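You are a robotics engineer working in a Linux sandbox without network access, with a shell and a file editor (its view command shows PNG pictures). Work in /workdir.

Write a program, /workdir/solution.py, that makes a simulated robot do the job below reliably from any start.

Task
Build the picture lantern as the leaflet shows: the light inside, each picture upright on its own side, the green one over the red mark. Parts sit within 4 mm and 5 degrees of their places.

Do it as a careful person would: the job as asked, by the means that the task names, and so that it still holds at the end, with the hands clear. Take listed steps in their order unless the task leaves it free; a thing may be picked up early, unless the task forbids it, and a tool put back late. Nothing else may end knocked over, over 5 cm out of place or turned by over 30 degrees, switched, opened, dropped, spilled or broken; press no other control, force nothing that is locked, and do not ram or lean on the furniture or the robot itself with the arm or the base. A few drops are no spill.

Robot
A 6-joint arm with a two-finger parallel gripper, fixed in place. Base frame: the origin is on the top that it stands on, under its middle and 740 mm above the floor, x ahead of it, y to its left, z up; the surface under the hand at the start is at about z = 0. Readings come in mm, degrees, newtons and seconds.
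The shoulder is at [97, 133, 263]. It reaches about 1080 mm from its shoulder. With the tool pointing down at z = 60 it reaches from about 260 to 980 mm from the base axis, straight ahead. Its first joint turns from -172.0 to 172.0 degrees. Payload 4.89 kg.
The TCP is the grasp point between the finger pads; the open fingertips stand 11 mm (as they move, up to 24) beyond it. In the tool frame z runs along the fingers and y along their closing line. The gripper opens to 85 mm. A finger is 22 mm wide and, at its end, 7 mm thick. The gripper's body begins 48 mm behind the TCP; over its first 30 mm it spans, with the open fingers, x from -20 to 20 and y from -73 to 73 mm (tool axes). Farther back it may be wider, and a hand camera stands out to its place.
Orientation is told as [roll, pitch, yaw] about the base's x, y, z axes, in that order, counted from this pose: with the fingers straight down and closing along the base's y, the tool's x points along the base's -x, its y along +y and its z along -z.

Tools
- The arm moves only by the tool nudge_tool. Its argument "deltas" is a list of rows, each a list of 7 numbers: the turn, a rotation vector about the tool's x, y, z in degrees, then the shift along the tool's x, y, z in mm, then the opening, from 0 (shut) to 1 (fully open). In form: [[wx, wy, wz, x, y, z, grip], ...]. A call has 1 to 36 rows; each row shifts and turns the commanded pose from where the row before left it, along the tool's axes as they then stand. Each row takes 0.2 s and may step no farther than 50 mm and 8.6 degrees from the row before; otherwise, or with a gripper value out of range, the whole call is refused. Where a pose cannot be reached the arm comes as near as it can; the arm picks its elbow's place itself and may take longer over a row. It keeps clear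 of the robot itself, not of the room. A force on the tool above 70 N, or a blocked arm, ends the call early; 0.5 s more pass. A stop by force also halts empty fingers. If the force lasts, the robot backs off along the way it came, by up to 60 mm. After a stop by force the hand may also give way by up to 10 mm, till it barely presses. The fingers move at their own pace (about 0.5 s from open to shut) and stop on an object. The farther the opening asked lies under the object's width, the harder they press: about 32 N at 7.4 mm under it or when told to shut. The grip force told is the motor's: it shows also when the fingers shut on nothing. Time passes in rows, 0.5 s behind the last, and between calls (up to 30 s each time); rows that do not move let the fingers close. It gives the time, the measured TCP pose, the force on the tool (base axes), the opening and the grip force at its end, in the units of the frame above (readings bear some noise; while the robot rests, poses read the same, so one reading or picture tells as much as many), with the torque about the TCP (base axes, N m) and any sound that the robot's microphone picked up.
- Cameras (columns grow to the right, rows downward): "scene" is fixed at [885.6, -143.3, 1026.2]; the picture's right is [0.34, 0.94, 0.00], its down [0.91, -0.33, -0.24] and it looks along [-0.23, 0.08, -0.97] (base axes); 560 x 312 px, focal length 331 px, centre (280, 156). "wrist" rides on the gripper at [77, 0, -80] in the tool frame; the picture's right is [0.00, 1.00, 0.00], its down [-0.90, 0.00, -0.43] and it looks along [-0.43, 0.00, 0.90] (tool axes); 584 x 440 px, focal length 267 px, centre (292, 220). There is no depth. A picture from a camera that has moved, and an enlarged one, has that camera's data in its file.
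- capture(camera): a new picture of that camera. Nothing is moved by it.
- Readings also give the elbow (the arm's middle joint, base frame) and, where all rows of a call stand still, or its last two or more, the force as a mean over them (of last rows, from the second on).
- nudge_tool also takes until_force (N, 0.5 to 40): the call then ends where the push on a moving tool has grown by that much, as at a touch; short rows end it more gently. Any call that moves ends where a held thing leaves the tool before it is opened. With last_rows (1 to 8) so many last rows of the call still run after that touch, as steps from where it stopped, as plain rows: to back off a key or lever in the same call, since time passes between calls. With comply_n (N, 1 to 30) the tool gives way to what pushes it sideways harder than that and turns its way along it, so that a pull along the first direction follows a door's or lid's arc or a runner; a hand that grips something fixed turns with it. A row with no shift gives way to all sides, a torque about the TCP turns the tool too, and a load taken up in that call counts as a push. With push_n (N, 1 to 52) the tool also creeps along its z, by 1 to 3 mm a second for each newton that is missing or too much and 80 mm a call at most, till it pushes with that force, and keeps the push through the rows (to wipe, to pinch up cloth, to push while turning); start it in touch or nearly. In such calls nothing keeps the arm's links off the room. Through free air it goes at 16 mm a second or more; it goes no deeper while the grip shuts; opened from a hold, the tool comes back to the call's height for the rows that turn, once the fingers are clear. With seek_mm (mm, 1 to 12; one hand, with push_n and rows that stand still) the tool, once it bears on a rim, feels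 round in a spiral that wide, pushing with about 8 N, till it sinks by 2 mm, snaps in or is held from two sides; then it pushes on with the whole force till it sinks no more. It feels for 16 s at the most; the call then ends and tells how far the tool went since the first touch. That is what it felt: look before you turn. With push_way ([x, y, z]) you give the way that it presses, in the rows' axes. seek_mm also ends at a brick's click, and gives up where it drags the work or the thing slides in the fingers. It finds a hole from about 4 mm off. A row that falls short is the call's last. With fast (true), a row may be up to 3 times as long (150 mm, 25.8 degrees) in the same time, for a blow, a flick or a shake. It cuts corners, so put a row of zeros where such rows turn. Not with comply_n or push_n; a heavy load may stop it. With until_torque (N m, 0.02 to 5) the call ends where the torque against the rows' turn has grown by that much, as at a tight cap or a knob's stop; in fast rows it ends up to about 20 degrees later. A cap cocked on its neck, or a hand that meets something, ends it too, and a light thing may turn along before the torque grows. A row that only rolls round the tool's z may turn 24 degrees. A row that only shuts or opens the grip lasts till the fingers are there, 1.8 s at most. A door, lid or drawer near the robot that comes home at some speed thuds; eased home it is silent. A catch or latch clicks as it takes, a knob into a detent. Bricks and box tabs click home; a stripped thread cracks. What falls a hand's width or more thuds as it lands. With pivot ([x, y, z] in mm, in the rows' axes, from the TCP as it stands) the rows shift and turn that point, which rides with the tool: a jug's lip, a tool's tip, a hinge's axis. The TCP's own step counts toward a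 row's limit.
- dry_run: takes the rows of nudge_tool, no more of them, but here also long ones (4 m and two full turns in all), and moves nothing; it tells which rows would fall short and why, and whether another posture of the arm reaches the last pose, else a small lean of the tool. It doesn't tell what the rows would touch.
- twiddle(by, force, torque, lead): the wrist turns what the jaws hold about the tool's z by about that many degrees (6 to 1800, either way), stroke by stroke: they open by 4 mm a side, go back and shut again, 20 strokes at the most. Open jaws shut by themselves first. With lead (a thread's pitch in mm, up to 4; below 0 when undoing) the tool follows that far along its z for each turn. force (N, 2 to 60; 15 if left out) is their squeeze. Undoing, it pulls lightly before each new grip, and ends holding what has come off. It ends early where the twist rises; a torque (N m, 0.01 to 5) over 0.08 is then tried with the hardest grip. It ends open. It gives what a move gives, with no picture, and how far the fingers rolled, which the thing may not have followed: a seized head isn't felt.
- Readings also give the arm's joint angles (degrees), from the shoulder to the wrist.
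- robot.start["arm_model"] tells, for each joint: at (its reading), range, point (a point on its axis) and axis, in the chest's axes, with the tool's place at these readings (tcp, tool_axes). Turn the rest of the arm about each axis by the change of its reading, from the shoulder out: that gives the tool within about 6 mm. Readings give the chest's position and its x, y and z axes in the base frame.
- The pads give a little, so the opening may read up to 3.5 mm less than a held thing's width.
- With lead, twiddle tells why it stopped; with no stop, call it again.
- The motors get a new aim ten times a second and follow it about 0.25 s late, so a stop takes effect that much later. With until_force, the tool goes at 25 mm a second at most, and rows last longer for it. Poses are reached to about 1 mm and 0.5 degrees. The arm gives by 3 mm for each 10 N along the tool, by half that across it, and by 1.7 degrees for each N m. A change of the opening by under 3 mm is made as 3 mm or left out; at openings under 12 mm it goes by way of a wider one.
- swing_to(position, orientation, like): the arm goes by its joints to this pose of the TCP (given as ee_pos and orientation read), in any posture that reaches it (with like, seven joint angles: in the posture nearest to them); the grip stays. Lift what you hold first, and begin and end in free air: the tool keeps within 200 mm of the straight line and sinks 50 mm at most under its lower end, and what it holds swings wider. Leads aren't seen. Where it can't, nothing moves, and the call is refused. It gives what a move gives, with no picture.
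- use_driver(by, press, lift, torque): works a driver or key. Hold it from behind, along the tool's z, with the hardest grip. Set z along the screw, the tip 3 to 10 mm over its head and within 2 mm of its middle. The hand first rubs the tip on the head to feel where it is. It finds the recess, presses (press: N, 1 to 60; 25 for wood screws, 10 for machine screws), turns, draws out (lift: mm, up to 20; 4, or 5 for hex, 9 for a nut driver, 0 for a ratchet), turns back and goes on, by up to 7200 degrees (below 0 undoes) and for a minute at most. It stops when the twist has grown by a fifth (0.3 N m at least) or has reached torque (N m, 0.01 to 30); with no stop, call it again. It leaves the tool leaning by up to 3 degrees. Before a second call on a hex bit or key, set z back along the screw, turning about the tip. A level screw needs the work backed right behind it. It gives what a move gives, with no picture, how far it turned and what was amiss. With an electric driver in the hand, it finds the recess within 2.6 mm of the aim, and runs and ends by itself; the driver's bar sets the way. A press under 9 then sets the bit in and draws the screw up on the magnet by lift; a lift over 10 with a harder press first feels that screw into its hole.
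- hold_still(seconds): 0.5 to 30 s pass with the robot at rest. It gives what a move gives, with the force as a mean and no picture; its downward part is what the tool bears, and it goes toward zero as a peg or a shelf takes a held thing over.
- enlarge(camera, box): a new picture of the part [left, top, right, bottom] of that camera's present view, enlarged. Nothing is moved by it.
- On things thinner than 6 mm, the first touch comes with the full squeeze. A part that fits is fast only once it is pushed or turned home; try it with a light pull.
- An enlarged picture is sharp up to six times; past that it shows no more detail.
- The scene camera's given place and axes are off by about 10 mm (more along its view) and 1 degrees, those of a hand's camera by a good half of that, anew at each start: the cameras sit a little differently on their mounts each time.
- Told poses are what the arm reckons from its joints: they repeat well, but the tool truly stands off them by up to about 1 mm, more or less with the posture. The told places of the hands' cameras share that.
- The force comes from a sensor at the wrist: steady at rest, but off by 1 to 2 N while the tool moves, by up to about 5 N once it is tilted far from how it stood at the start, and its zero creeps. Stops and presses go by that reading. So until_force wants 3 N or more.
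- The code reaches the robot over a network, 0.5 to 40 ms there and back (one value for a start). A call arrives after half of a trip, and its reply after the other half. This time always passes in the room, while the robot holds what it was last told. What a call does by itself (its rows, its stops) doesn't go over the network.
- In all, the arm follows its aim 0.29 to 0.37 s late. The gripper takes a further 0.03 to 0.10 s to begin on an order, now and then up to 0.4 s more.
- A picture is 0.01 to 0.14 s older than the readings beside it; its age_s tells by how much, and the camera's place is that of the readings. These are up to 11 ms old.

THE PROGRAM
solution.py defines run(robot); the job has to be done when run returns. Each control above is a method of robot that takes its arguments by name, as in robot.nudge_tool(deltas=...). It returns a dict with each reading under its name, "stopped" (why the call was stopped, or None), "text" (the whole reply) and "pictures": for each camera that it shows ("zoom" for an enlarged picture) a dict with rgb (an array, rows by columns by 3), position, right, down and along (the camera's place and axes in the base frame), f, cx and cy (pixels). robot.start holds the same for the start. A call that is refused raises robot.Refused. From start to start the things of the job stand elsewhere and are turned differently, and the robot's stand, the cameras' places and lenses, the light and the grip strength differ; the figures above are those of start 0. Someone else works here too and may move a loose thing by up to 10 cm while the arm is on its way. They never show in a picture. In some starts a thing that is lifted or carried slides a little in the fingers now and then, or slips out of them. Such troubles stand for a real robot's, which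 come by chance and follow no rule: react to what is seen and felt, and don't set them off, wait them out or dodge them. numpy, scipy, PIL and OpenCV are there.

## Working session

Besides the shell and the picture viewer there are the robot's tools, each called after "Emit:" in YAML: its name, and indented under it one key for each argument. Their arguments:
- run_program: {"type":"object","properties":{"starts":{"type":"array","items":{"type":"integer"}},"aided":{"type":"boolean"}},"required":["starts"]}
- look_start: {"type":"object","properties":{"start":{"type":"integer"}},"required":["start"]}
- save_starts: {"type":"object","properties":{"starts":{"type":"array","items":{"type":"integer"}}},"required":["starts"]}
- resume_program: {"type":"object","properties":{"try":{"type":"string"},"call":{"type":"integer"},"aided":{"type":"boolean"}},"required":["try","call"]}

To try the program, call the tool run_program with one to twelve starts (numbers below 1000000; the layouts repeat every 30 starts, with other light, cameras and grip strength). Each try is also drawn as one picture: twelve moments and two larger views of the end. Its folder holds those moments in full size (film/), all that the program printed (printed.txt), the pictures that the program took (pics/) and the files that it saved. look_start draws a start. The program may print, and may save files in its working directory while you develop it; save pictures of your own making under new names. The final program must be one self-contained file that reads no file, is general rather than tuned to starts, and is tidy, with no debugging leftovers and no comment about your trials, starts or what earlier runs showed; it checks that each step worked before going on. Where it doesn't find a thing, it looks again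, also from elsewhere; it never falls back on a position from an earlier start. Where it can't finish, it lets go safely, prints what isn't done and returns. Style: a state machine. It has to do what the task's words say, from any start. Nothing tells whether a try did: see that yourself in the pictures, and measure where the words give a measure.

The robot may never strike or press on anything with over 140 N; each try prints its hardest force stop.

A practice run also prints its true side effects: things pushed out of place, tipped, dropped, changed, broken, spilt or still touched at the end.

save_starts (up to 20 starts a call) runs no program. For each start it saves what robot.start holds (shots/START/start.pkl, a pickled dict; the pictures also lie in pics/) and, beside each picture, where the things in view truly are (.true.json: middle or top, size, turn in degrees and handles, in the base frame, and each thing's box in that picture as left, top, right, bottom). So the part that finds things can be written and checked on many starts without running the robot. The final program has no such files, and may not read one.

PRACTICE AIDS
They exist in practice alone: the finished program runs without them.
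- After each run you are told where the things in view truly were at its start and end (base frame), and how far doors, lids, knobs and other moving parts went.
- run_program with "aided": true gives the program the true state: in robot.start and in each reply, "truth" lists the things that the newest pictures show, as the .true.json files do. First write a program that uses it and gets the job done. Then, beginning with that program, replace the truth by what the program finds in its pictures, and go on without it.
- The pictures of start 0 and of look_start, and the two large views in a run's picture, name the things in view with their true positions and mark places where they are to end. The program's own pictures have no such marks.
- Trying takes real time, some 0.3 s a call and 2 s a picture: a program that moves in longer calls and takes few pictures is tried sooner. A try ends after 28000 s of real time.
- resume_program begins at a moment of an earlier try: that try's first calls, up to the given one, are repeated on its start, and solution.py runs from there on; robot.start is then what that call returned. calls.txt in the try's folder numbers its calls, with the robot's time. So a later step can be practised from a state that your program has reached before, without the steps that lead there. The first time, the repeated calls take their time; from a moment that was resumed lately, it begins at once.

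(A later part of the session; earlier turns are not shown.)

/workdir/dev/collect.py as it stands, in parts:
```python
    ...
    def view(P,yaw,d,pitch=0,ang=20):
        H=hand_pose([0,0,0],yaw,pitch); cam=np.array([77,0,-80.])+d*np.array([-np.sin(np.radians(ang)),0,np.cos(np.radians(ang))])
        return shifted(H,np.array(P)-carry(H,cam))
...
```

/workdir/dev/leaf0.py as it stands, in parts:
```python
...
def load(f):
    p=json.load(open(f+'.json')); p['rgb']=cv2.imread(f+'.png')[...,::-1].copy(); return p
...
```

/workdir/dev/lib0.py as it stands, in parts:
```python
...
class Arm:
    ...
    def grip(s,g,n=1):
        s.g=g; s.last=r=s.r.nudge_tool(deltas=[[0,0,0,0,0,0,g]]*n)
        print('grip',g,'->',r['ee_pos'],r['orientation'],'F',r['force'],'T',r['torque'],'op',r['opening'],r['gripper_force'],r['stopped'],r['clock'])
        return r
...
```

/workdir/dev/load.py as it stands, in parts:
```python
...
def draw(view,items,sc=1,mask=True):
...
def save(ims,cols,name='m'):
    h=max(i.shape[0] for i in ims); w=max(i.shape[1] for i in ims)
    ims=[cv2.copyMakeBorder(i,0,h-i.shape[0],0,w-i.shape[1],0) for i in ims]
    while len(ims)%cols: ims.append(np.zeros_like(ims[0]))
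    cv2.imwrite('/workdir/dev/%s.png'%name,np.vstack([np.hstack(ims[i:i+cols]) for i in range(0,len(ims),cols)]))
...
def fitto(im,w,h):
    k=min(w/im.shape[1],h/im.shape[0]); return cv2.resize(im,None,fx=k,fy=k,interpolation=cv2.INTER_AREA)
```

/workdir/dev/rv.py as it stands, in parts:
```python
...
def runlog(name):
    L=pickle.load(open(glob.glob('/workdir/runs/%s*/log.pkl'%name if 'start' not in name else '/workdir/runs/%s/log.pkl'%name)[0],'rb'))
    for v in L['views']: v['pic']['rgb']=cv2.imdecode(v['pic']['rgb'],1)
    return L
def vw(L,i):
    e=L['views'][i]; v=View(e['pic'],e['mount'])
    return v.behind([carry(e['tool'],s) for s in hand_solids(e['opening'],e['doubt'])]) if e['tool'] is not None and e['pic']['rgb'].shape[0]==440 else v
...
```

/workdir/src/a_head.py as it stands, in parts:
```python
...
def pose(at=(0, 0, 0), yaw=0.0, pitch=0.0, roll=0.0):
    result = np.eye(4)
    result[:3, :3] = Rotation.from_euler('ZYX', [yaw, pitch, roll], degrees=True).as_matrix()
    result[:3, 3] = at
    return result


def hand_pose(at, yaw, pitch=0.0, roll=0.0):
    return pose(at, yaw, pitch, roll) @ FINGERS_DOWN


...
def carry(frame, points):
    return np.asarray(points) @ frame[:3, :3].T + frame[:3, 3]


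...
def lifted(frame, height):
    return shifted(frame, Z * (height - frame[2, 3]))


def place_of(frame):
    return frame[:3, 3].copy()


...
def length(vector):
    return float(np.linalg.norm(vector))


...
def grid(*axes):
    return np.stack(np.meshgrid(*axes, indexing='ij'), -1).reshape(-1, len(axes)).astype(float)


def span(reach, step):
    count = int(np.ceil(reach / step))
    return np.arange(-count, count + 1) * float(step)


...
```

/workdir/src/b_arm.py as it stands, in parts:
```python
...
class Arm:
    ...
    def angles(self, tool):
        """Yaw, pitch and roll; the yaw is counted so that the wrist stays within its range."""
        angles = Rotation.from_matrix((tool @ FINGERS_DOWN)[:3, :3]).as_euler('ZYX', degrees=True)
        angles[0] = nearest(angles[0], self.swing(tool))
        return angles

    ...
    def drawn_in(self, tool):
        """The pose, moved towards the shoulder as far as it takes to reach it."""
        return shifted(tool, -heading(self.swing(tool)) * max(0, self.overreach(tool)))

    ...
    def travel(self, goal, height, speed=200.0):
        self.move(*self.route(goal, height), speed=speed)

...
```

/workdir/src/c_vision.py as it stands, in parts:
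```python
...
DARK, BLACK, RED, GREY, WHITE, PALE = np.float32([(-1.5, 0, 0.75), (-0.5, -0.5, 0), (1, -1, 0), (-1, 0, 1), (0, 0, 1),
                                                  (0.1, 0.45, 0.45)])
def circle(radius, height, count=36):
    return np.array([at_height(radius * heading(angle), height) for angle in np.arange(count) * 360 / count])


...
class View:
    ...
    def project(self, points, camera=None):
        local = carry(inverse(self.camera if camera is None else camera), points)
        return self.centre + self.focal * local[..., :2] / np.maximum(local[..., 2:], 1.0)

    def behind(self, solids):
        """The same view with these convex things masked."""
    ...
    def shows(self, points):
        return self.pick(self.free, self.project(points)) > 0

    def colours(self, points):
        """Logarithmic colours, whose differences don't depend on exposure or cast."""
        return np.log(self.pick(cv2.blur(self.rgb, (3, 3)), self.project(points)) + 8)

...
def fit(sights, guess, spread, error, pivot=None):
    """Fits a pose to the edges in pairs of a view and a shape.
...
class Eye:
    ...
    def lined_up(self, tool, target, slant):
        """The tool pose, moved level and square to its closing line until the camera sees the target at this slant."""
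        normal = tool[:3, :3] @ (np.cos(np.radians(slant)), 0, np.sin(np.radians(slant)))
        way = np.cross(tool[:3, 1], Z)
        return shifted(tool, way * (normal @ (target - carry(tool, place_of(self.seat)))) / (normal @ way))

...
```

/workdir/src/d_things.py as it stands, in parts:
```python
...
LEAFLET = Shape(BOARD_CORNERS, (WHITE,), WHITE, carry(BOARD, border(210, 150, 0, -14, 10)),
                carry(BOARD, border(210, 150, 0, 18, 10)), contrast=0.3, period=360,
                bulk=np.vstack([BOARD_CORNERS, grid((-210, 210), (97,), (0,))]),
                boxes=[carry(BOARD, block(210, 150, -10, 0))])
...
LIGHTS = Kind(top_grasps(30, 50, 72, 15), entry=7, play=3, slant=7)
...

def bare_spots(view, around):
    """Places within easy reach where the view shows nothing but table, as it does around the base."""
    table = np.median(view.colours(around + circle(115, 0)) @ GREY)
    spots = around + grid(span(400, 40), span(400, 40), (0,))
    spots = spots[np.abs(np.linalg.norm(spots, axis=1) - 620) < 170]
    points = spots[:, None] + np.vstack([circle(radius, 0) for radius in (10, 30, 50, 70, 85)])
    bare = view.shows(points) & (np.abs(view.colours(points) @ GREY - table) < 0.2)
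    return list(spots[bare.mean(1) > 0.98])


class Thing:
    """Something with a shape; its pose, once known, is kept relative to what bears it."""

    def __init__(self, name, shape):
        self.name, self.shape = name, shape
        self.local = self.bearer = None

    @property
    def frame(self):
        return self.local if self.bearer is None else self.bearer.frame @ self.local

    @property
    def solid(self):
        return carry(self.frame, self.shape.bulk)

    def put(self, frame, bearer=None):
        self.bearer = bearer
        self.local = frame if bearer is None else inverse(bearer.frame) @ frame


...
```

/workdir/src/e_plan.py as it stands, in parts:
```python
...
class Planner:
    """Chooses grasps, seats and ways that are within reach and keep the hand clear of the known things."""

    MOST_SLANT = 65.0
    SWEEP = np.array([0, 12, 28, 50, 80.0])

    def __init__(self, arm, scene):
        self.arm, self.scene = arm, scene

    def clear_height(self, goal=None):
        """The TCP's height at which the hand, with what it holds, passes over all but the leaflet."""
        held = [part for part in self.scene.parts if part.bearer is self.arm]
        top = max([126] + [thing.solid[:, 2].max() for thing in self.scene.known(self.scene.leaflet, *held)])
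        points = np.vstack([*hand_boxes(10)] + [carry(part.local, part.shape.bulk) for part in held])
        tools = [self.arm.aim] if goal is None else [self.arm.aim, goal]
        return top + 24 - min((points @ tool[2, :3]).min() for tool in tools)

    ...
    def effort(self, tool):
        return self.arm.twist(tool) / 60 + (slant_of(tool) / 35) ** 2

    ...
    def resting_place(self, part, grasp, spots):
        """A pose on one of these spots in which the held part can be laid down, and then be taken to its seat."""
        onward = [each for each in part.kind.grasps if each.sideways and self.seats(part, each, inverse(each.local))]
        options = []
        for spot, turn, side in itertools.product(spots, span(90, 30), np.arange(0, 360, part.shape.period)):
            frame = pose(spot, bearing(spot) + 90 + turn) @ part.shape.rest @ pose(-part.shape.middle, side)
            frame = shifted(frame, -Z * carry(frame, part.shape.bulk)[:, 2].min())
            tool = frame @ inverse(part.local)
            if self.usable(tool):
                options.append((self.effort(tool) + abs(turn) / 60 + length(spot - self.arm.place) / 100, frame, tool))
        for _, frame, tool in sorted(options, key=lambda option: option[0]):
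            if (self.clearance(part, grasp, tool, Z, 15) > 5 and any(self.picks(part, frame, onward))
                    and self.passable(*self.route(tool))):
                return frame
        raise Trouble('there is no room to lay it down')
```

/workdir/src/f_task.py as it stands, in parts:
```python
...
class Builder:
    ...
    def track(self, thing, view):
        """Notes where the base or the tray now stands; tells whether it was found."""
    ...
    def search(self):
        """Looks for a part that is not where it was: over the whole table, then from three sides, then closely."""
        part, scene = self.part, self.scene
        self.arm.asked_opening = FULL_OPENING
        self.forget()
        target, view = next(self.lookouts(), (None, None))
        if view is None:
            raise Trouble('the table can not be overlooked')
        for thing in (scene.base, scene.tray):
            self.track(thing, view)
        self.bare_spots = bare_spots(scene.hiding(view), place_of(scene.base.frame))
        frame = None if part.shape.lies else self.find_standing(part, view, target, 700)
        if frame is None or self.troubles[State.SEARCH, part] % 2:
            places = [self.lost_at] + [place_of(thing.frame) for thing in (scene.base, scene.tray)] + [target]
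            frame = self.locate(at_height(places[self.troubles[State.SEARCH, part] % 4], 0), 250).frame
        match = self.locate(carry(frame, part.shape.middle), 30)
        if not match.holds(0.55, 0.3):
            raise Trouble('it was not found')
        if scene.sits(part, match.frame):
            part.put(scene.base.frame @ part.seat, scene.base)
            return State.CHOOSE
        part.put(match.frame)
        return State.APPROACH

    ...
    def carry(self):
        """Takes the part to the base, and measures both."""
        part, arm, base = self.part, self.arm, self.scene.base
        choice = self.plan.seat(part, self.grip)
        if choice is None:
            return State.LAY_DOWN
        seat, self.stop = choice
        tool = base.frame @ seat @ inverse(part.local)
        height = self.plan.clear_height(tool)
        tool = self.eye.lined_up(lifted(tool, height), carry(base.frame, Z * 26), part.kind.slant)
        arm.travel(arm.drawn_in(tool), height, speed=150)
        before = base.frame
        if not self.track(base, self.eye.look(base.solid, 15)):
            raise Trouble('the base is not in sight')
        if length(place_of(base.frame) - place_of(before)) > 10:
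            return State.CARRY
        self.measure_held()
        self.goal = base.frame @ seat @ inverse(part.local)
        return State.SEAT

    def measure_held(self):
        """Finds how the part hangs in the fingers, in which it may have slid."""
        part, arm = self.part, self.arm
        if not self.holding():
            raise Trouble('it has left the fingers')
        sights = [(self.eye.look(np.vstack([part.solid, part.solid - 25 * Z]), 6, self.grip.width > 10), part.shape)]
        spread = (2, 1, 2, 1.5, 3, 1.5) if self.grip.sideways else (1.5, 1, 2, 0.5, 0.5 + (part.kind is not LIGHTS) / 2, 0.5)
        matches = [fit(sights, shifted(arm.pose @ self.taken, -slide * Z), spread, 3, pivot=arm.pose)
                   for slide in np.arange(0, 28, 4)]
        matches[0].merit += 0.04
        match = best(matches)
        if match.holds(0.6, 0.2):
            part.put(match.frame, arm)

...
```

```bash
cd /workdir && cat dev/hooks.py dev/resume.py && ls dev runs && cat dev/fv2.py dev/rv.py
```

```text
# ================= development hooks (not part of the final file) =================
import pickle, zlib, time as _time
_LOG=dict(views=[],fits=[],calls=[]); _NOW=dict(state='',part='',b=None,truth=None); _OUT=open('trace.txt','w')
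np.set_printoptions(precision=1,suppress=True,linewidth=200)
def _say(*a): print(*a,file=_OUT,flush=True)
_View_init=View.__init__
def _vi(self,picture,mount=np.eye(4)):
    _View_init(self,picture,mount); self.id=len(_LOG['views']); b=_NOW['b']
    _LOG['views'].append(dict(pic=picture,mount=mount,state=_NOW['state'],part=_NOW['part'],truth=_NOW['truth'],
        tool=b.arm.pose if b else None,opening=b.arm.opening if b else None,doubt=b.eye.doubt if b else None,
        world={t.name:(t.frame,getattr(t.bearer,'name','hand' if t.bearer else None)) for t in (b.scene.known() if b else []) if t.local is not None}))
View.__init__=_vi
_fit=fit
def _forced(r): return ['post %d'%r.integers(1,5)]+['%s picture'%c for c in r.permutation(list(SIDES))[:2]]
def _name(shape): return next((n for n,v in globals().items() if isinstance(v,Shape) and v.bulk is shape.bulk),'?')
_QUIET=[0]; _ALL=[]; _DROP=[]; _RNG=None; _FORCE=0; _RESUME=None; _UNTIL=True
def _line(m):
    f=m.info; piv=f['pivot'] if f['pivot'] is not None else f['guess']
    _say('    fit v%d %s seen %.2f sup %.2f mer %.2f d'%(f['view'],f['shape'],m.seen,m.support,m.merit),unscrew(inverse(piv)@m.frame@inverse(f['guess'])@piv),'at',place_of(m.frame),'yaw %.1f tilt %.1f'%(yaw_of(m.frame),tilt_of(m.frame)))
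    _LOG['fits'].append(f)
def fit(sights,guess,spread,error,pivot=None):
    m=_fit(sights,guess,spread,error,pivot); view,shape=sights[0]
    m.info=dict(view=view.id,shape=_name(shape),guess=guess,spread=spread,error=error,low=shape.corners[:,2].min(),pivot=pivot,frame=m.frame,seen=m.seen,support=m.support,
        free=zlib.compress(np.packbits(view.free).tobytes()),
        sights=[(v.id,zlib.compress(np.packbits(v.free).tobytes()),dict(vars(sh))) for v,sh in sights])
    _ALL.append(m.info); del _ALL[:-200]
    if not _QUIET[0] and pivot is None: _line(m)
    return m
_best=best
def best(matches):
    _QUIET[0]+=1; ms=list(matches); _QUIET[0]-=1
    m=_best(ms)
    if not hasattr(m,'info'): m.info=next(x for x in _ALL[::-1] if x['frame'] is m.frame)
    if not _QUIET[0] and hasattr(m,'info'): _line(m); _say('      merits',' '.join('%.2f'%x.merit for x in ms[:16]))
    return m
class _Spy:
    def __init__(s,r): s.r=r; s.start=r.start; s.Refused=r.Refused; s.n=0
    def __getattr__(s,name):
        f=getattr(s.r,name)
        def g(**k):
            b=_NOW['b']; forced=False
            if name=='nudge_tool' and _NOW['state']=='CARRY' and len(k['deltas'])>12 and b.part.name in _DROP and not b.grip.sideways:
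                _DROP.remove(b.part.name); n=int(_RNG.integers(6,min(15,len(k['deltas'])-2))); forced=True
                rows=[list(x) for x in k['deltas'][:n+3]]
                for x in rows[n-3:]: x[6]=max(12.5,b.grip.width+4)/85
                k=dict(deltas=rows)
            r=f(**k); s.n+=1
            if forced: r=dict(r,stopped='forced drop'); b.arm.asked_opening=b.grip.opening
            if 'truth' in r and name in('capture','enlarge'): _NOW['truth']=r['truth']
            if name=='nudge_tool':
                extra=[l for l in r['text'].split('\n') if any(w in l for w in ('heard','leant','reach','left the','slid','slip'))]
                _say('  #%d'%s.n,len(k['deltas']),'rows',k.get('until_force',''),np.array(r['ee_pos']),np.array(r['orientation']),'F',np.array(r['force']),'op',r['opening'],'t %.0f'%r['clock'],(r['stopped'] or '')[:150],' | '.join(extra)[:200])
            if name=='dry_run' and 'every row' not in r['text']: _say('  dry:',r['text'][:200].replace('\n',' '))
            return r
        return g
def _wrap(st):
    f=getattr(Builder,st.name.lower())
    def g(self):
        _NOW['state']=st.name; _NOW['part']=self.part.name if self.part else ''
        _say(st.name,_NOW['part'],'call',self.robot.n)
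        if st.name in ('SEARCH','RECOVER','APPROACH','CARRY','LAY_DOWN'): _LOG.setdefault('snaps',{}).setdefault(self.robot.n,(st.name,_snap(self)))
        try:
            r=f(self)
        except Exception as e:
            _say('  !!',repr(e)); raise
        if st.name=='CALIBRATE': _say('  mount',unscrew(self.eye.mount))
        if st.name=='CARRY' and self.part.bearer is self.arm: _say('  in hand',place_of(self.part.local),'tilt %.1f'%(180-tilt_of(self.part.local)))
        if st.name=='APPROACH' and self.grip and self.grip.sideways: _say('  grip',place_of(self.grip.local),'slant in part %.0f'%slant_of(self.grip.local),'slant %.0f twist %.0f'%(slant_of(self.arm.aim),self.arm.twist(self.arm.aim)))
        if st.name=='SEARCH' and self.part.local is not None: _say('  found',carry(self.part.frame,self.part.shape.middle),'axis',self.part.frame[:3,2].round(2).tolist(),'spots',len(self.bare_spots),'truth',[t['centre'] for t in _NOW['truth'] or [] if length(t['centre']-carry(self.part.frame,self.part.shape.middle))<25])
        return r
    setattr(Builder,st.name.lower(),g)
for _st in State:
    if hasattr(Builder,_st.name.lower()): _wrap(_st)
def _snap(b):
    w={t.name:(t.local,getattr(t.bearer,'name','hand' if t.bearer else None),getattr(t,'origin',None)) for t in [b.scene.leaflet,b.scene.base,b.scene.tray]+b.scene.parts}
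    return dict(world=w,mount=b.eye.mount,seat=b.eye.seat,shift=b.leaflet_shift.copy(),part=b.part.name,grip=b.grip and b.grip in b.part.kind.grasps and vars(b.grip),taken=b.taken,lost_at=b.lost_at,spots=b.bare_spots,asked=b.arm.asked_opening,start={k:b.robot.start[k] for k in('arm_model','chest position')})
def _restore(b,s):
    ts={t.name:t for t in [b.scene.leaflet,b.scene.base,b.scene.tray]+b.scene.parts}; ts['hand']=b.arm
    for n,(l,br,o) in s['world'].items(): ts[n].local,ts[n].bearer,ts[n].origin=l,ts.get(br),o
    b.eye.mount,b.eye.seat,b.eye.doubt,b.leaflet_shift,b.part=s['mount'],s['seat'],1.0,s['shift'],ts[s['part']]
    b.grip=Grasp(**s['grip']) if s['grip'] else None
    b.taken,b.lost_at,b.bare_spots,b.arm.asked_opening=s['taken'],s['lost_at'],s['spots'],s['asked']
def run(robot):
    global _RNG
    _RNG=np.random.default_rng(_FORCE+int(abs(sum(robot.start['ee_pos']))*10)+int(robot.start.get('pictures',{}).get('wrist',dict(rgb=np.zeros(1)))['rgb'].sum()))
    if _FORCE: _DROP.extend(_forced(_RNG))
    if _RESUME:
        import base64
        call,(state,snap)=pickle.loads(base64.b64decode(_RESUME)); spy=_Spy(robot); spy.n=call
        spy.start=dict(robot.start,**snap['start']); spy.start['pictures']=robot.capture(camera='wrist')['pictures']; spy.n+=1; spy.start['stopped']=None
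        b=Builder(spy); _restore(b,snap); _NOW['b']=b; first=[State[state]]
        b.find_leaflet=lambda: first[0]
        if _UNTIL:
            ch=b.choose
            b.choose=lambda: State.DONE if b.part.bearer is b.scene.base else ch()
    else:
        b=Builder(_Spy(robot)); _NOW['b']=b
    t=_time.time()
    try: b.run()
    finally:
        for v in _LOG['views']:
            v['pic']=dict(v['pic']); v['pic']['rgb']=cv2.imencode('.png',v['pic']['rgb'])[1]
        pickle.dump(_LOG,open('log.pkl','wb'))
        print('calls',b.robot.n,'pictures',len(_LOG['views']),'real s',round(_time.time()-t))
# resume.py RUN CALL : builds solution.py that resumes from the snapshot at CALL
import pickle,sys,base64,os,numpy as np
run,call=sys.argv[1],int(sys.argv[2]); L=pickle.load(open('/workdir/runs/%s/log.pkl'%run,'rb'))
if 'snaps' in L: st=L['snaps'][call]
else:
    e=next(v for v in L['views'][::-1] if v['state']=='RECOVER'); W=e['world']; s0=pickle.load(open('/workdir/shots/%d/start.pkl'%(int(run.split('start')[1])%30),'rb'))
    w={n:(f if b is None else np.linalg.inv(W[b][0])@f,b,None) for n,(f,b) in W.items()}
    w[e['part']]=(None,None,W[e['part']][0])
    exec(open('/workdir/dev/load.py').read())
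    seat=inverse(e['tool'])@View(dict(e['pic'],rgb=np.zeros((9,9,3)))).told
    st=('SEARCH',dict(world=w,mount=e['mount'],seat=seat,shift=np.zeros(3),part=e['part'],grip=None,taken=None,lost_at=(e['tool'][:3,3]*2+W[e['part']][0][:3,3])/3,spots=[],asked=16,start={k:s0[k] for k in('arm_model','chest position')}))
open('/workdir/dev/extra.py','w').write('_RESUME=%r\n'%base64.b64encode(pickle.dumps((call,st)))+('_UNTIL=False\n' if len(sys.argv)>3 else ''))
os.system('/workdir/dev/build.sh dev/extra.py')
dev:
K.pkl
K_old.pkl
build.sh
cal0.py
collect.py
extra.py
fv.py
fv2.py
hooks.py
inhand.py
k0.npy
lastv.py
lay.py
leaf0.py
leafs.py
lib0.py
list.py
load.py
m.png
m1.png
m2.png
mont.py
multi.py
old1
puck.pkl
refit.py
resume.py
rv.py
scenes0.png
scenes1.png
scenes2.png
seats.py
showlog.py
showx.py
t1.py
t10.py
t11.py
t12.py
t13.py
t14.py
t2.py
t3.py
t4.py
t5.py
t6.py
t7.py
t8.py
t9.py
vis0.py

runs:
002_start1
004_start20
005_start0
006_start0
007_start0
008_start12
008_start19
008_start5
008_start9
009_start12
009_start19
009_start9
010_start12
010_start2
010_start20
011_start12
011_start14
011_start2
011_start23
011_start27
011_start29
011_start3
011_start5
012_start12
013_start30
013_start37
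013_start49
013_start55
014_start31
014_start32
014_start33
014_start34
014_start35
014_start36
014_start38
014_start39
014_start40
014_start41
015_start42
015_start43
015_start44
015_start45
015_start46
015_start47
015_start48
015_start50
015_start51
015_start52
015_start53
015_start54
016_start42
# fv2.py cols w h run:view[:k] ... : logged fits with all their sights
exec(open('/workdir/dev/fv.py').read())
def sights_of(L,f):
    out=[]
    for vid,free,sh in f['sights']:
        v=vw(L,vid); v.free=np.unpackbits(np.frombuffer(zlib.decompress(free),np.uint8))[:v.free.size].reshape(v.free.shape)
        out.append((v,Shape(**{k:x for k,x in sh.items() if k in Shape.__dataclass_fields__})))
    return out
def drawall(ss,fr,sc=2):
    im=draw(ss[0][0],[],sc)
    scale=max(v.scale_at(fr@pose(sh.corners.mean(0))) for v,sh in ss); slack=max(1.5,0.6*scale)
    for v,sh in ss:
        if v.rgb is not ss[0][0].rgb and not np.array_equal(v.rgb,ss[0][0].rgb): continue
        pts,_=v.outline(sh,fr); px=v.project(carry(fr,pts))
        for p in px[v.pick(v.free,px)>0]: cv2.circle(im,tuple(int(x) for x in (p+.5)*sc),2,(0,0,255),-1)
        e=v.trace(sh,fr,1.6*slack)
        for p,m in zip(v.project(carry(fr,e.points)),e.misses(fr)): cv2.circle(im,tuple(int(x) for x in (p+.5)*sc),2,(0,255,0) if abs(m)<slack else (0,255,255),-1)
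    return im
_C={}
def RL(r):
    if r not in _C: _C[r]=runlog(r)
    return _C[r]
if sys.argv[0].endswith('fv2.py'):
    cols,w,h=map(int,sys.argv[1:4]); ims=[]
    for a in sys.argv[4:]:
        a=a.split(':'); L=RL(a[0]); i=int(a[1]); fs=[f for f in L['fits'] if f['view']==i]
        if fs and not (len(a)>2 and a[2]=='n'):
            f=fs[int(a[2]) if len(a)>2 else 0]; im=drawall(sights_of(L,f),f['frame']); txt=' %s %.2f'%(f['shape'],f['support'])
        else: im=draw(vw(L,i),[],2,False); txt=''
        im=fitto(im,w,h); cv2.putText(im,'%s %d %s %s'%(a[0][9:],i,L['views'][i]['state'],L['views'][i]['part'])+txt,(3,12),0,0.45,(255,255,0),1); ims.append(im)
    save(ims,cols)
exec(open('/workdir/dev/load.py').read())
def runlog(name):
    L=pickle.load(open(glob.glob('/workdir/runs/%s*/log.pkl'%name if 'start' not in name else '/workdir/runs/%s/log.pkl'%name)[0],'rb'))
    for v in L['views']: v['pic']['rgb']=cv2.imdecode(v['pic']['rgb'],1)
    return L
def vw(L,i):
    e=L['views'][i]; v=View(e['pic'],e['mount'])
    return v.behind([carry(e['tool'],s) for s in hand_solids(e['opening'],e['doubt'])]) if e['tool'] is not None and e['pic']['rgb'].shape[0]==440 else v
if __name__=='__main__' and sys.argv[0].endswith('rv.py'):
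    L=runlog(sys.argv[1]); sc=float(sys.argv[2]); cols=int(sys.argv[3]); ids=[]
    for a in sys.argv[4:]:
        ids+=list(range(int(a.split('-')[0]),int(a.split('-')[1])+1)) if '-' in a else [int(a)]
    ims=[]
    for i in ids:
        if i>=len(L['views']): break
        v=vw(L,i); fs=[(globals()[f['shape']],f['frame']) for f in L['fits'] if f['view']==i and f['shape']!='?']
        im=draw(v,fs,2,False); im=cv2.resize(im,None,fx=sc/2,fy=sc/2,interpolation=cv2.INTER_AREA)
        cv2.putText(im,'%d %s %s'%(i,L['views'][i]['state'],L['views'][i]['part']),(3,12),0,0.45,(255,255,0),1); ims.append(im)
    save(ims,cols)
```

```bash
cd /workdir && cat runs/016_start42/trace.txt | cut -c1-260 | head -90; ls runs/016_start42; cat dev/load.py dev/fv.py dev/t14.py
```

```text
SEARCH green picture call 219
  #221 21 rows  [521.  224.8 513. ] [  0.3  -3.9 -40.2] F [ 0.6 -0.3  0.1] op 85.3 t 353  
    fit v1 BASE seen 0.39 sup 0.67 mer 0.44 d [ 1.4  2.   0.   0.   0.  -0.1] at [546.5  48.4   0. ] yaw 72.1 tilt 0.0
    fit v1 TRAY seen 1.00 sup 1.00 mer 0.95 d [-1.1  2.   0.   0.   0.  -0.1] at [759.2 240.6   0. ] yaw 42.9 tilt 0.0
  #224 11 rows  [783.  281.5 408. ] [  -0.1    0.  -103.4] F [ 0.3 -0.3  0.2] op 85.3 t 356  
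  #227 17 rows  [695.7 205.8 408.5] [0.1 0.  6.4] F [ 0.5 -0.6 -0.2] op 85.3 t 360  
  #230 17 rows  [797.  149.8 408.4] [  0.2   0.  116.4] F [-0.4  0.1  0. ] op 85.3 t 364  
    fit v2 PANEL seen 1.00 sup 1.00 mer 1.80 d [-0.5 -1.4 -0.5  0.2  0.5 -0.5] at [637.3  42.2  -1.9] yaw 46.3 tilt 89.2
      merits 1.79 1.80 1.49 1.80 1.48 1.80 1.80 1.48 1.79 1.48 1.80 1.47 0.04 0.59
  #233 10 rows  [670.3   4.3 196.3] [ 0.2  0.1 98.4] F [ 0.4  0.3 -0.2] op 85.3 t 369  
  #236 17 rows  [663.5  12.7 196.6] [  0.    0.  -11.5] F [0.2 0.  0. ] op 85.3 t 374  
  #239 17 rows  [673.2  16.6 196.7] [  -0.2    0.  -121.5] F [0.2 0.4 0.2] op 85.3 t 378  
    fit v5 PANEL seen 1.00 sup 1.00 mer 1.82 d [ 0.8 -0.6  0.5 -0.4 -1.1 -0.1] at [637.4  43.3   2.2] yaw 46.3 tilt 90.4
      merits 1.39 1.39 1.80 1.81 1.81 1.80 1.81 1.82 1.37 1.81 1.38 1.36 0.00 0.01
  found [669.9  12.2   2. ] axis [0.72, -0.69, -0.01] spots 1 truth [[671.0, 13.0, 2.0]]
APPROACH green picture call 240
  #242 15 rows  [693.1 -12.3 174.8] [  0.8  45.4 -43. ] F [1.5 0.3 1.6] op 85.3 t 384  
    fit v8 PANEL seen 1.00 sup 1.00 mer 0.94 d [ 0.9 -0.5 -0.2  0.1  0.2 -0.1] at [638.3  42.9   2.2] yaw 46.2 tilt 90.5
      merits 0.94 0.94
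  #244 10 rows 8 [693.7 -11.9  77.8] [  0.7  45.4 -43. ] F [ 2.5 -1.1  1.5] op 85.3 t 388  
    fit v9 PANEL seen 1.00 sup 1.00 mer 0.94 d [ 0.5 -0.6 -0.3 -0.1  0.1  0. ] at [638.8  42.2   1.9] yaw 46.3 tilt 90.6
      merits 0.94 0.94
  grip [ 0.  17.  78.7] slant in part 45 slant 45 twist 17
GRASP green picture call 245
  #246 2 rows  [695.  -12.4  78. ] [  0.4  45.7 -43.3] F [ 1.9 -1.3  1.7] op 85.3 t 390  
  #247 10 rows 6 [695.4 -12.8  29.5] [  0.3  45.7 -43.3] F [ 1.6 -0.6  2.7] op 85.3 t 392  
  #248 14 rows 4 [695.6 -12.8  15.5] [  0.2  45.7 -43.4] F [ 2.4 -0.5  3.1] op 85.3 t 396 stopped in row 14: the force on the tool changed by as much as was asked; the commanded pose now lies on the row's line, as far along as the tool got 
  #249 2 rows  [696.6 -14.2  17.5] [  0.3  45.7 -43.3] F [ 2.7 -0.7  1.8] op 85.3 t 397  
  #250 1 rows  [696.7 -14.3  17.7] [  0.3  45.7 -43.4] F [2.6 0.  2.8] op 78.0 t 398  
  #251 5 rows  [696.7 -14.   42.7] [  0.3  45.7 -43.3] F [ 2.6 -0.7  1. ] op 78.0 t 400  
CARRY green picture call 251
  #253 23 rows  [399.1  95.9 230.7] [  0.2 -40.7 -19.2] F [-1.1  2.2 -3.2] op 78.0 t 405  out of reach, approached as far as the arm can: row 21 (row 21: the arm would meet the robot's body; short by 3.0 mm and 1.0 degrees)
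  !! Trouble('a move ended early (out of reach)')
RECOVER green picture call 253
  #254 2 rows  [399.3  95.6 232. ] [  0.2 -40.6 -19.2] F [-0.4  2.1 -3.7] op 78.0 t 406  
CARRY green picture call 254
  #256 2 rows  [399.3  95.6 232. ] [  0.2 -40.6 -19.2] F [-0.6  1.8 -3.6] op 78.0 t 407  out of reach, approached as far as the arm can: row 1 (row 1: the arm would meet the robot's body; short by 17.0 mm and 4.0 degrees)
  !! Trouble('a move ended early (out of reach)')
RECOVER green picture call 256
CARRY green picture call 256
  #258 2 rows  [399.3  95.6 232. ] [  0.2 -40.6 -19.2] F [-0.9  1.6 -3.5] op 78.0 t 408  out of reach, approached as far as the arm can: row 1 (row 1: the arm would meet the robot's body; short by 17.0 mm and 4.0 degrees)
  !! Trouble('a move ended early (out of reach)')
RECOVER green picture call 258
CARRY green picture call 258
  #260 2 rows  [399.3  95.6 232. ] [  0.2 -40.6 -19.2] F [-0.7  1.9 -3.5] op 78.0 t 408  out of reach, approached as far as the arm can: row 1 (row 1: the arm would meet the robot's body; short by 17.0 mm and 4.0 degrees)
  !! Trouble('a move ended early (out of reach)')
RECOVER green picture call 260
CARRY green picture call 260
  #262 2 rows  [399.3  95.6 232. ] [  0.2 -40.6 -19.2] F [-0.7  1.9 -3.6] op 78.0 t 409  out of reach, approached as far as the arm can: row 1 (row 1: the arm would meet the robot's body; short by 17.0 mm and 4.0 degrees)
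  !! Trouble('a move ended early (out of reach)')
RECOVER green picture call 262
CARRY green picture call 262
  #264 2 rows  [399.3  95.6 232. ] [  0.2 -40.6 -19.2] F [-0.5  1.9 -3.6] op 78.0 t 410  out of reach, approached as far as the arm can: row 1 (row 1: the arm would meet the robot's body; short by 17.0 mm and 4.0 degrees)
  !! Trouble('a move ended early (out of reach)')
RECOVER green picture call 264
CARRY green picture call 264
  #266 2 rows  [399.3  95.6 232. ] [  0.2 -40.6 -19.2] F [-0.5  1.9 -3.4] op 78.0 t 411  out of reach, approached as far as the arm can: row 1 (row 1: the arm would meet the robot's body; short by 17.0 mm and 4.0 degrees)
  !! Trouble('a move ended early (out of reach)')
RECOVER green picture call 266
CARRY green picture call 266
  #268 2 rows  [399.3  95.6 232. ] [  0.2 -40.6 -19.2] F [-0.8  1.7 -3.7] op 78.0 t 412  out of reach, approached as far as the arm can: row 1 (row 1: the arm would meet the robot's body; short by 17.0 mm and 4.0 degrees)
  !! Trouble('a move ended early (out of reach)')
GIVE_UP green picture call 268
  #269 14 rows  [695.9 -15.6 232. ] [  0.5  45.7 -43.7] F [ 1.7 -0.2  1.4] op 78.0 t 415  
  #270 20 rows 6 [697.7 -12.5  32.6] [  0.5  45.7 -43.7] F [3.  0.  2.4] op 78.0 t 424  
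  #271 13 rows 4 [697.6 -13.6  17.9] [  0.4  45.7 -43.8] F [1.7 0.  3.7] op 78.0 t 427 stopped in row 13: the force on the tool changed by as much as was asked; the commanded pose now lies on the row's line, as far along as the tool got 
  #272 1 rows  [697.5 -13.6  17.8] [  0.4  45.7 -43.8] F [ 1.9 -0.1  2.6] op 85.3 t 428  
  #273 5 rows  [697.5 -13.8  52.3] [  0.4  45.7 -43.8] F [ 2.2 -0.2  1.8] op 85.3 t 430  
  #274 7 rows  [696.9 -13.6 174.7] [  0.4  45.7 -43.8] F [ 2.6 -0.4  2.5] op 85.3 t 432  
RETURN_LEAFLET green picture call 274
calls.txt
film
film.png
log.pkl
pics
printed.txt
solution.py
trace.txt
import pickle,glob,json,time,sys,os
G={}
for f in sorted(glob.glob('/workdir/src/*.py')):
    exec(compile(open(f).read(),f,'exec'),globals())
np.set_printoptions(precision=2,suppress=True,linewidth=200)
LOGS={int(f.split('start')[1]):f for f in ['runs/010_start20']+['runs/011_start%d'%s for s in (12,2,29,3,23,27,5,14)]}
def getlog(s): return pickle.load(open('/workdir/'+LOGS[s]+'/log.pkl','rb'))
def T(tr,n): return [t for t in tr if t['name']==n]
def tpose(t,z=None):
    return pose(at_height(t['centre'],t['foot_top_z'][0] if z is None else z),t['yaw'])
def wview(e,mount=np.eye(4),margin=1.5):
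    return View(e['pic'],mount).behind([carry(e['tool'],s) for s in hand_solids(e['opening'],margin)])
def draw(view,items,sc=1,mask=True):
    im=view.rgb[...,::-1].copy()
    if mask: im[view.free==0]=im[view.free==0]*0.75+np.array([60,0,30])
    im=cv2.resize(np.uint8(np.clip(im,0,255)),None,fx=sc,fy=sc,interpolation=cv2.INTER_CUBIC)
    for shape,fr in items:
        pts,_=view.outline(shape,fr)
        for p in view.project(carry(fr,pts)):
            cv2.circle(im,tuple(int(v) for v in np.clip((p+.5)*sc,-9999,9999)),1 if sc>1 else 0,(0,255,0),-1)
    return im
def save(ims,cols,name='m'):
    h=max(i.shape[0] for i in ims); w=max(i.shape[1] for i in ims)
    ims=[cv2.copyMakeBorder(i,0,h-i.shape[0],0,w-i.shape[1],0) for i in ims]
    while len(ims)%cols: ims.append(np.zeros_like(ims[0]))
    cv2.imwrite('/workdir/dev/%s.png'%name,np.vstack([np.hstack(ims[i:i+cols]) for i in range(0,len(ims),cols)]))
def drawfit(view,shape,fr,sc=2,crop=True):
    im=draw(view,[],sc)
    scale=view.scale_at(fr@pose(shape.corners.mean(0))); slack=max(1.5,0.6*scale)
    pts,_=view.outline(shape,fr); px=view.project(carry(fr,pts))
    for p in px: cv2.circle(im,tuple(int(v) for v in np.clip((p+.5)*sc,-9999,9999)),1,(0,0,255),-1)
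    e=view.trace(shape,fr,1.6*slack); ms=e.misses(fr)
    for p,q,m in zip(view.project(carry(fr,e.points)),e.pixels,ms):
        cv2.circle(im,tuple(int(v) for v in (p+.5)*sc),1,(0,255,0) if abs(m)<slack else (0,255,255),-1)
    if crop:
        lo=np.clip(px.min(0)-15,0,None)*sc; hi=(px.max(0)+15)*sc
        im=im[int(lo[1]):int(hi[1]),int(lo[0]):int(hi[0])]
    return im
def fitto(im,w,h):
    k=min(w/im.shape[1],h/im.shape[0]); return cv2.resize(im,None,fx=k,fy=k,interpolation=cv2.INTER_AREA)
# fv.py RUN cols w h view[:k] ... : shows logged fits with found edges
exec(open('/workdir/dev/rv.py').read())
import zlib
def fview(L,f):
    v=vw(L,f['view']); v.free=np.unpackbits(np.frombuffer(zlib.decompress(f['free']),np.uint8) if isinstance(f['free'],bytes) else f['free'])[:v.free.size].reshape(v.free.shape); return v
def fshape(f):
    sh=globals()[f['shape']]
    return sh.above(f['low']) if f['low']>sh.corners[:,2].min() else sh
if sys.argv[0].endswith('fv.py'):
    L=runlog(sys.argv[1]); cols,w,h=map(int,sys.argv[2:5]); ims=[]
    for a in sys.argv[5:]:
        i=int(a.split(':')[0]); fs=[f for f in L['fits'] if f['view']==i]
        if fs:
            f=fs[int(a.split(':')[1]) if ':' in a else -1]; im=drawfit(fview(L,f),fshape(f),f['frame'],2,False); txt=' %s %.2f'%(f['shape'],f['support'])
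        else: im=draw(vw(L,i),[],2,False); txt=''
        im=fitto(im,w,h); cv2.putText(im,'%d %s %s'%(i,L['views'][i]['state'],L['views'][i]['part'])+txt,(3,12),0,0.45,(255,255,0),1); ims.append(im)
    save(ims,cols)
exec(open('/workdir/dev/fv2.py').read().replace("sys.argv[0].endswith('fv2.py')","False"))
SH={'leaflet':LEAFLET,'light':LIGHT,'roof':ROOF}
def masked(L,i,name):
    e=L['views'][i]; v=vw(L,i)
    return v.behind(carry(f,(SH.get(n) or (POST if n.startswith('post') else PANEL)).bulk) for n,(f,b) in e['world'].items() if n not in(name,'base','tray'))
ims=[]
for r,ids in (('015_start47',(19,21)),('015_start47',(20,21))):
    L=RL(r); name=L['views'][ids[0]]['part']; vs=[masked(L,i,name) for i in ids]
    sh=POST if name.startswith('post') else BLUE_PANEL if 'blue' in name else PANEL
    t=time.time(); fr,sc=hunt(vs,sh,at_height(place_of(L['views'][ids[0]]['world'][name][0]),0),260)
    print(r,name,sc[:6],carry(fr[0],sh.bulk.mean(0)),fr[0][:3,2],'%.1fs'%(time.time()-t))
    m=best(fit([(v,sh) for v in vs],f,(4,4,4,4,4,4),4,pivot=f@pose(sh.bulk.mean(0))) for f in fr[:5]); print('   ',m.support,m.seen,carry(m.frame,sh.bulk.mean(0)),m.frame[:3,2])
    for v in vs:
        im=drawall([(v,sh)],m.frame,2)
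        for p in v.project(carry(fr[0],sh.bulk)): cv2.circle(im,tuple(int(x) for x in np.clip((p+.5)*2,-999,9999)),4,(255,0,255),-1)
        cv2.circle(im,tuple(int(x) for x in np.clip((v.project(place_of(m.frame))+.5)*2,-999,9999)),8,(255,0,0),-1)
        ims.append(fitto(im,800,600))
save(ims,2)
```

```bash
cd /workdir && cat > dev/t15.py <<'E'
exec(open('/workdir/dev/rv.py').read().replace("sys.argv[0].endswith('rv.py')","False"))
ims=[]
for r in ['015_start%d'%s for s in (42,43,44,45,46,47,48,50,51)]:
    L=runlog(r); i=next(i for i,v in enumerate(L['views']) if v['state']=='SURVEY')
    ims.append(fitto(draw(vw(L,i),[],1,False),500,377))
save(ims,3)
E
python3 dev/t15.py; python3 -c "
import json,glob
for t in json.load(open(glob.glob('/workdir/shots/12/pics/*scene.true.json')[0])): print(str(t)[:220])" | head -30
```

```text
time_s
things
```

View /workdir/dev/m.png

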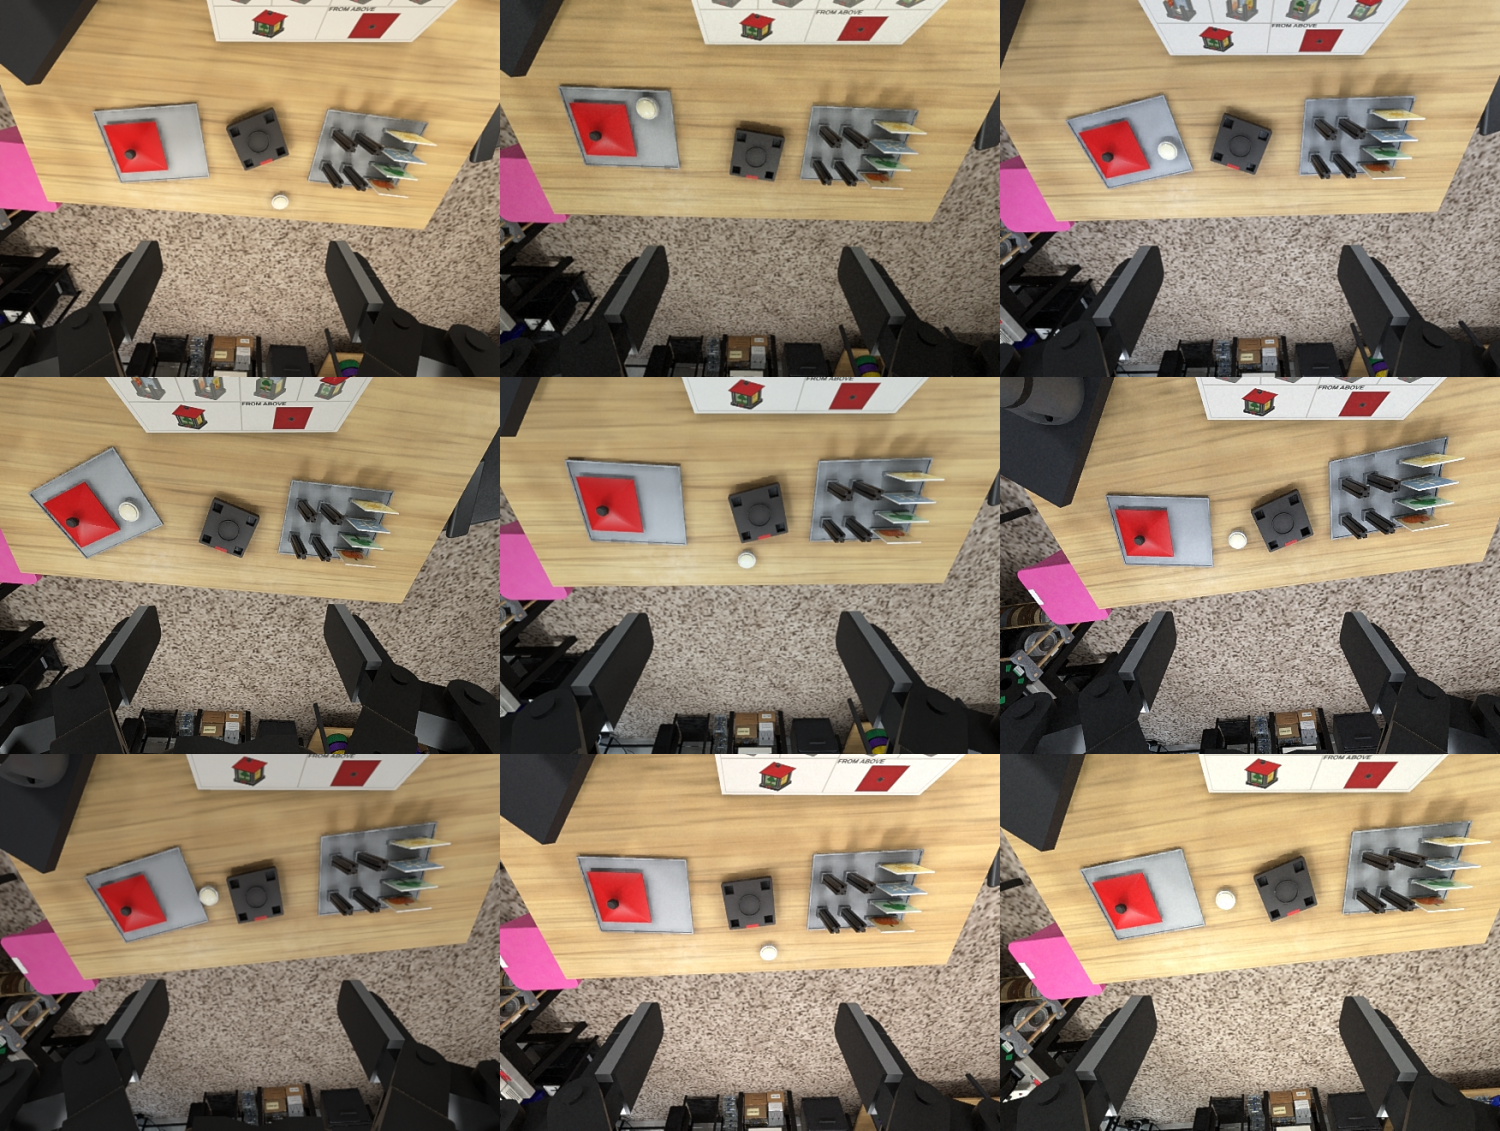

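```bash
cd /workdir && python3 - <<'E'
import re
p='src/d_things.py'; s=open(p).read()
old=s[s.index('def bare_spots'):s.index('class Thing:')]
new='''def bare_spots(view, around):
    """Places where the view shows nothing but table, as it mostly does around the base."""
    table = np.median(view.colours(around + circle(115, 0)) @ GREY)
    spots = around + grid(span(350, 30), span(350, 30), (0,))
    points = spots[:, None] + np.vstack([circle(radius, 0) for radius in (10, 25, 40, 55, 70)])
    bare = view.shows(points) & (np.abs(view.colours(points) @ GREY - table) < 0.25)
    return list(spots[bare.mean(1) > 0.98])


'''
open(p,'w').write(s.replace(old,new))
E
cat > dev/t15.py <<'E'
exec(open('/workdir/dev/rv.py').read().replace("sys.argv[0].endswith('rv.py')","False"))
ims=[]
for r in ['015_start%d'%s for s in (42,43,44,45,46,47,48,50,51)]:
    L=runlog(r); i=next(i for i,v in enumerate(L['views']) if v['state']=='SURVEY'); W=L['views'][i+3]['world']
    v=vw(L,i).behind([carry(W['leaflet'][0],LEAFLET.bulk)])
    sp=bare_spots(v,place_of(W['base'][0])); im=draw(v,[],1,True)
    for p in sp: cv2.circle(im,tuple(int(x) for x in v.project(p)),2,(255,0,0) if 450<length(p)<790 else (0,0,255),-1)
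    ims.append(fitto(im[:280],440,377)); print(r,len(sp))
save(ims,3)
E
python3 dev/t15.py
```

```text
015_start42 47
015_start43 61
015_start44 38
015_start45 39
015_start46 26
015_start47 44
015_start48 45
015_start50 53
015_start51 49
```

View /workdir/dev/m.png

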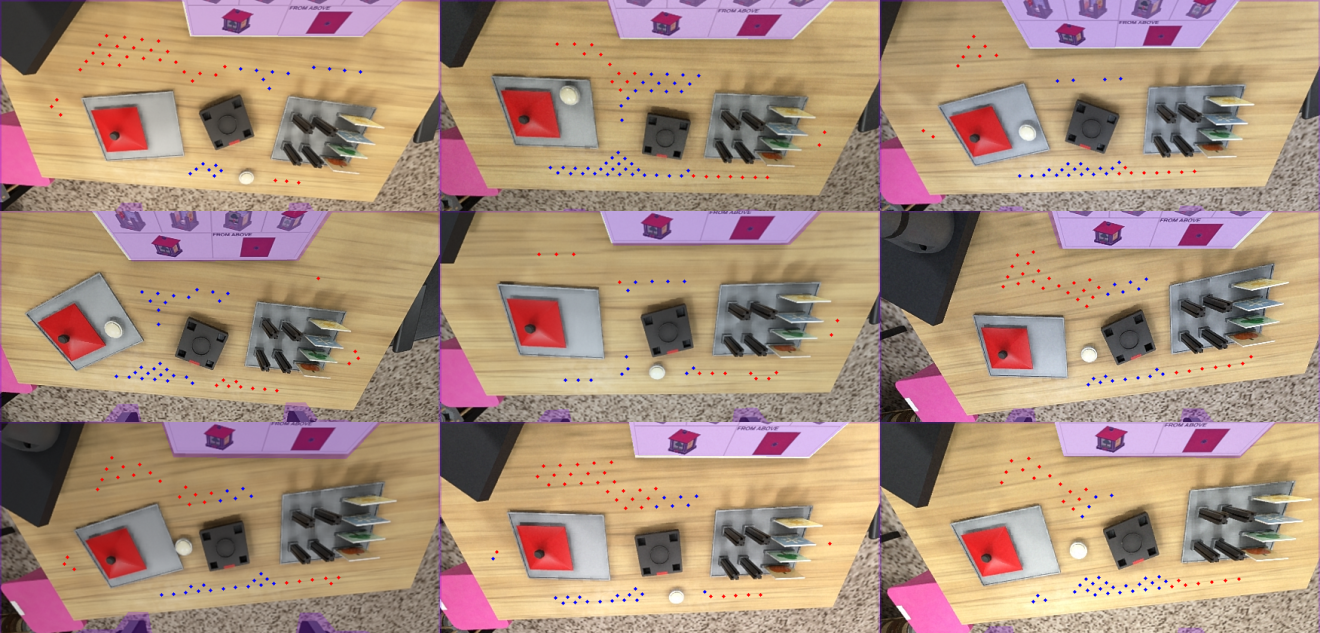

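```bash
cd /workdir && python3 - <<'E'
p='src/e_plan.py'; s=open(p).read()
s=s.replace('''    def clear_height(self, goal=None):
        """The TCP's height at which the hand, with what it holds, passes over all but the leaflet."""''','''    def clear_height(self, *goals):
        """The TCP's height at which the hand, with what it holds, passes over all but the leaflet."""''')
s=s.replace('''        tools = [self.arm.aim] if goal is None else [self.arm.aim, goal]
        return top + 24 - min((points @ tool[2, :3]).min() for tool in tools)''','''        return top + 24 - min((points @ tool[2, :3]).min() for tool in (self.arm.aim, *goals))''')
s=s.replace('''                options.append((self.effort(tool) + abs(turn) / 60 + length(spot - self.arm.place) / 100, frame, tool))''','''                far = length(spot - self.arm.place) + 2 * abs(length(spot) - self.HANDY)
                options.append((self.effort(tool) + abs(turn) / 60 + far / 100, frame, tool))''')
s=s.replace('''    MOST_SLANT = 65.0
''','''    MOST_SLANT = 65.0
    HANDY = 640.0  # the distance from the robot at which the hand can lean every way
''')
open(p,'w').write(s)
p='src/f_task.py'; s=open(p).read()
s=s.replace('''        height = self.plan.clear_height(tool)
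        tool = self.eye.lined_up(lifted(tool, height), carry(base.frame, Z * 26), part.kind.slant)
        arm.travel(arm.drawn_in(tool), height, speed=150)
''','''        over = hand_pose(place_of(tool), arm.angles(tool)[0])
        height = self.plan.clear_height(tool, over)
        slant = -4 if self.grip.sideways else part.kind.slant
        over = self.eye.lined_up(lifted(over, height), carry(base.frame, Z * 26), slant)
        arm.travel(arm.drawn_in(over), height, speed=150)
''')
old=s[s.index("        spread = (2, 1, 2, 1.5, 3, 1.5) if self.grip.sideways"):s.index("        matches[0].merit += 0.04")]
s=s.replace(old,'''        swing = 3 if self.grip.sideways else 0.5 if part.kind is LIGHTS else 1
        spread = (2, 1, 2, 1.5, swing, 1.5) if self.grip.sideways else (1.5, 1, 2, 0.5, swing, 0.5)
        matches = [fit(sights, arm.pose @ self.taken @ pose(-slide * part.origin[2, :3]), spread, 3, pivot=arm.pose)
                   for slide in np.arange(0, 28, 4)]
''')
s=s.replace('''        for thing in (scene.base, scene.tray):
            self.track(thing, view)
''','''        for thing in (scene.base, scene.tray):
            before = thing.frame
            if self.track(thing, view) and length(place_of(thing.frame) - place_of(before)) < 5:
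                thing.put(before)
''')
open(p,'w').write(s)
E
python3 dev/resume.py 016_start42 240; grep -n "call" runs/016_start42/calls.txt | head -3; sed -n 238,242p runs/016_start42/calls.txt | cut -c1-150
```

```text
1693 solution.py
238 373.5 s dry_run
239 377.6 s nudge_tool
240 377.6 s enlarge
241 380.4 s dry_run
242 384.0 s nudge_tool
```

Emit:
resume_program:
  try: "016_start42"
  call: 240
  aided: true

```text
start 42: the program ran to its end; ended at 633 s after 172 calls; force stops 0; side effects: none; picture: runs/017_start42/film.png
truly, at the start (base frame, mm): lantern base middle [549.0, 47.0, 17.0], turned 72.0 degrees; puck light middle [737.0, -21.0, 13.0], turned 93.0 degrees; lantern roof middle [363.0, -211.0, 34.0], turned 54.0 degrees; grooved post middle [661.0, 210.0, 64.0], turned 43.0 degrees; picture panel middle [794.0, 303.0, 49.0], turned 43.0 degrees; grooved post middle [703.0, 249.0, 64.0], turned 43.0 degrees; picture panel middle [857.0, 235.0, 49.0], turned 43.0 degrees; grooved post middle [722.0, 144.0, 64.0], turned 43.0 degrees; picture panel middle [763.0, 336.0, 49.0], turned 43.0 degrees; grooved post middle [765.0, 183.0, 64.0], turned 43.0 degrees; picture panel middle [824.0, 270.0, 49.0], turned 43.0 degrees; lantern panel tray middle [761.0, 241.0, 11.0], turned 43.0 degrees; leaflet middle [329.0, 195.0, 133.0], turned 51.0 degrees
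truly, at the end (base frame, mm): lantern base middle [549.0, 47.0, 17.0], turned 72.0 degrees; puck light middle [548.0, 48.0, 39.0], turned 90.0 degrees; lantern roof middle [363.0, -211.0, 34.0], turned 54.0 degrees; grooved post middle [577.0, -10.0, 66.0], turned -18.0 degrees; picture panel middle [506.0, 62.0, 71.0], turned -108.0 degrees; grooved post middle [606.0, 78.0, 66.0], turned -18.0 degrees; picture panel middle [534.0, 4.0, 71.0], turned -19.0 degrees; grooved post middle [492.0, 19.0, 66.0], turned -108.0 degrees; picture panel middle [564.0, 91.0, 71.0], turned -17.0 degrees; grooved post middle [520.0, 104.0, 66.0], turned 72.0 degrees; picture panel middle [590.0, 28.0, 144.0], turned 72.0 degrees; lantern panel tray middle [762.0, 240.0, 11.0], turned 43.0 degrees; leaflet middle [384.0, 336.0, 133.0], turned 50.0 degrees
SEARCH (green picture): it was not found
SEARCH (green picture): it was not found
SEARCH (green picture): it was not found
SEARCH (green picture): it was not found
SEARCH (green picture): it was not found
SEARCH (green picture): it was not found
SEARCH (green picture): it was not found
SEARCH (green picture): it was not found
Not done: green picture, roof.
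calls 412 pictures 58 real s 257
```

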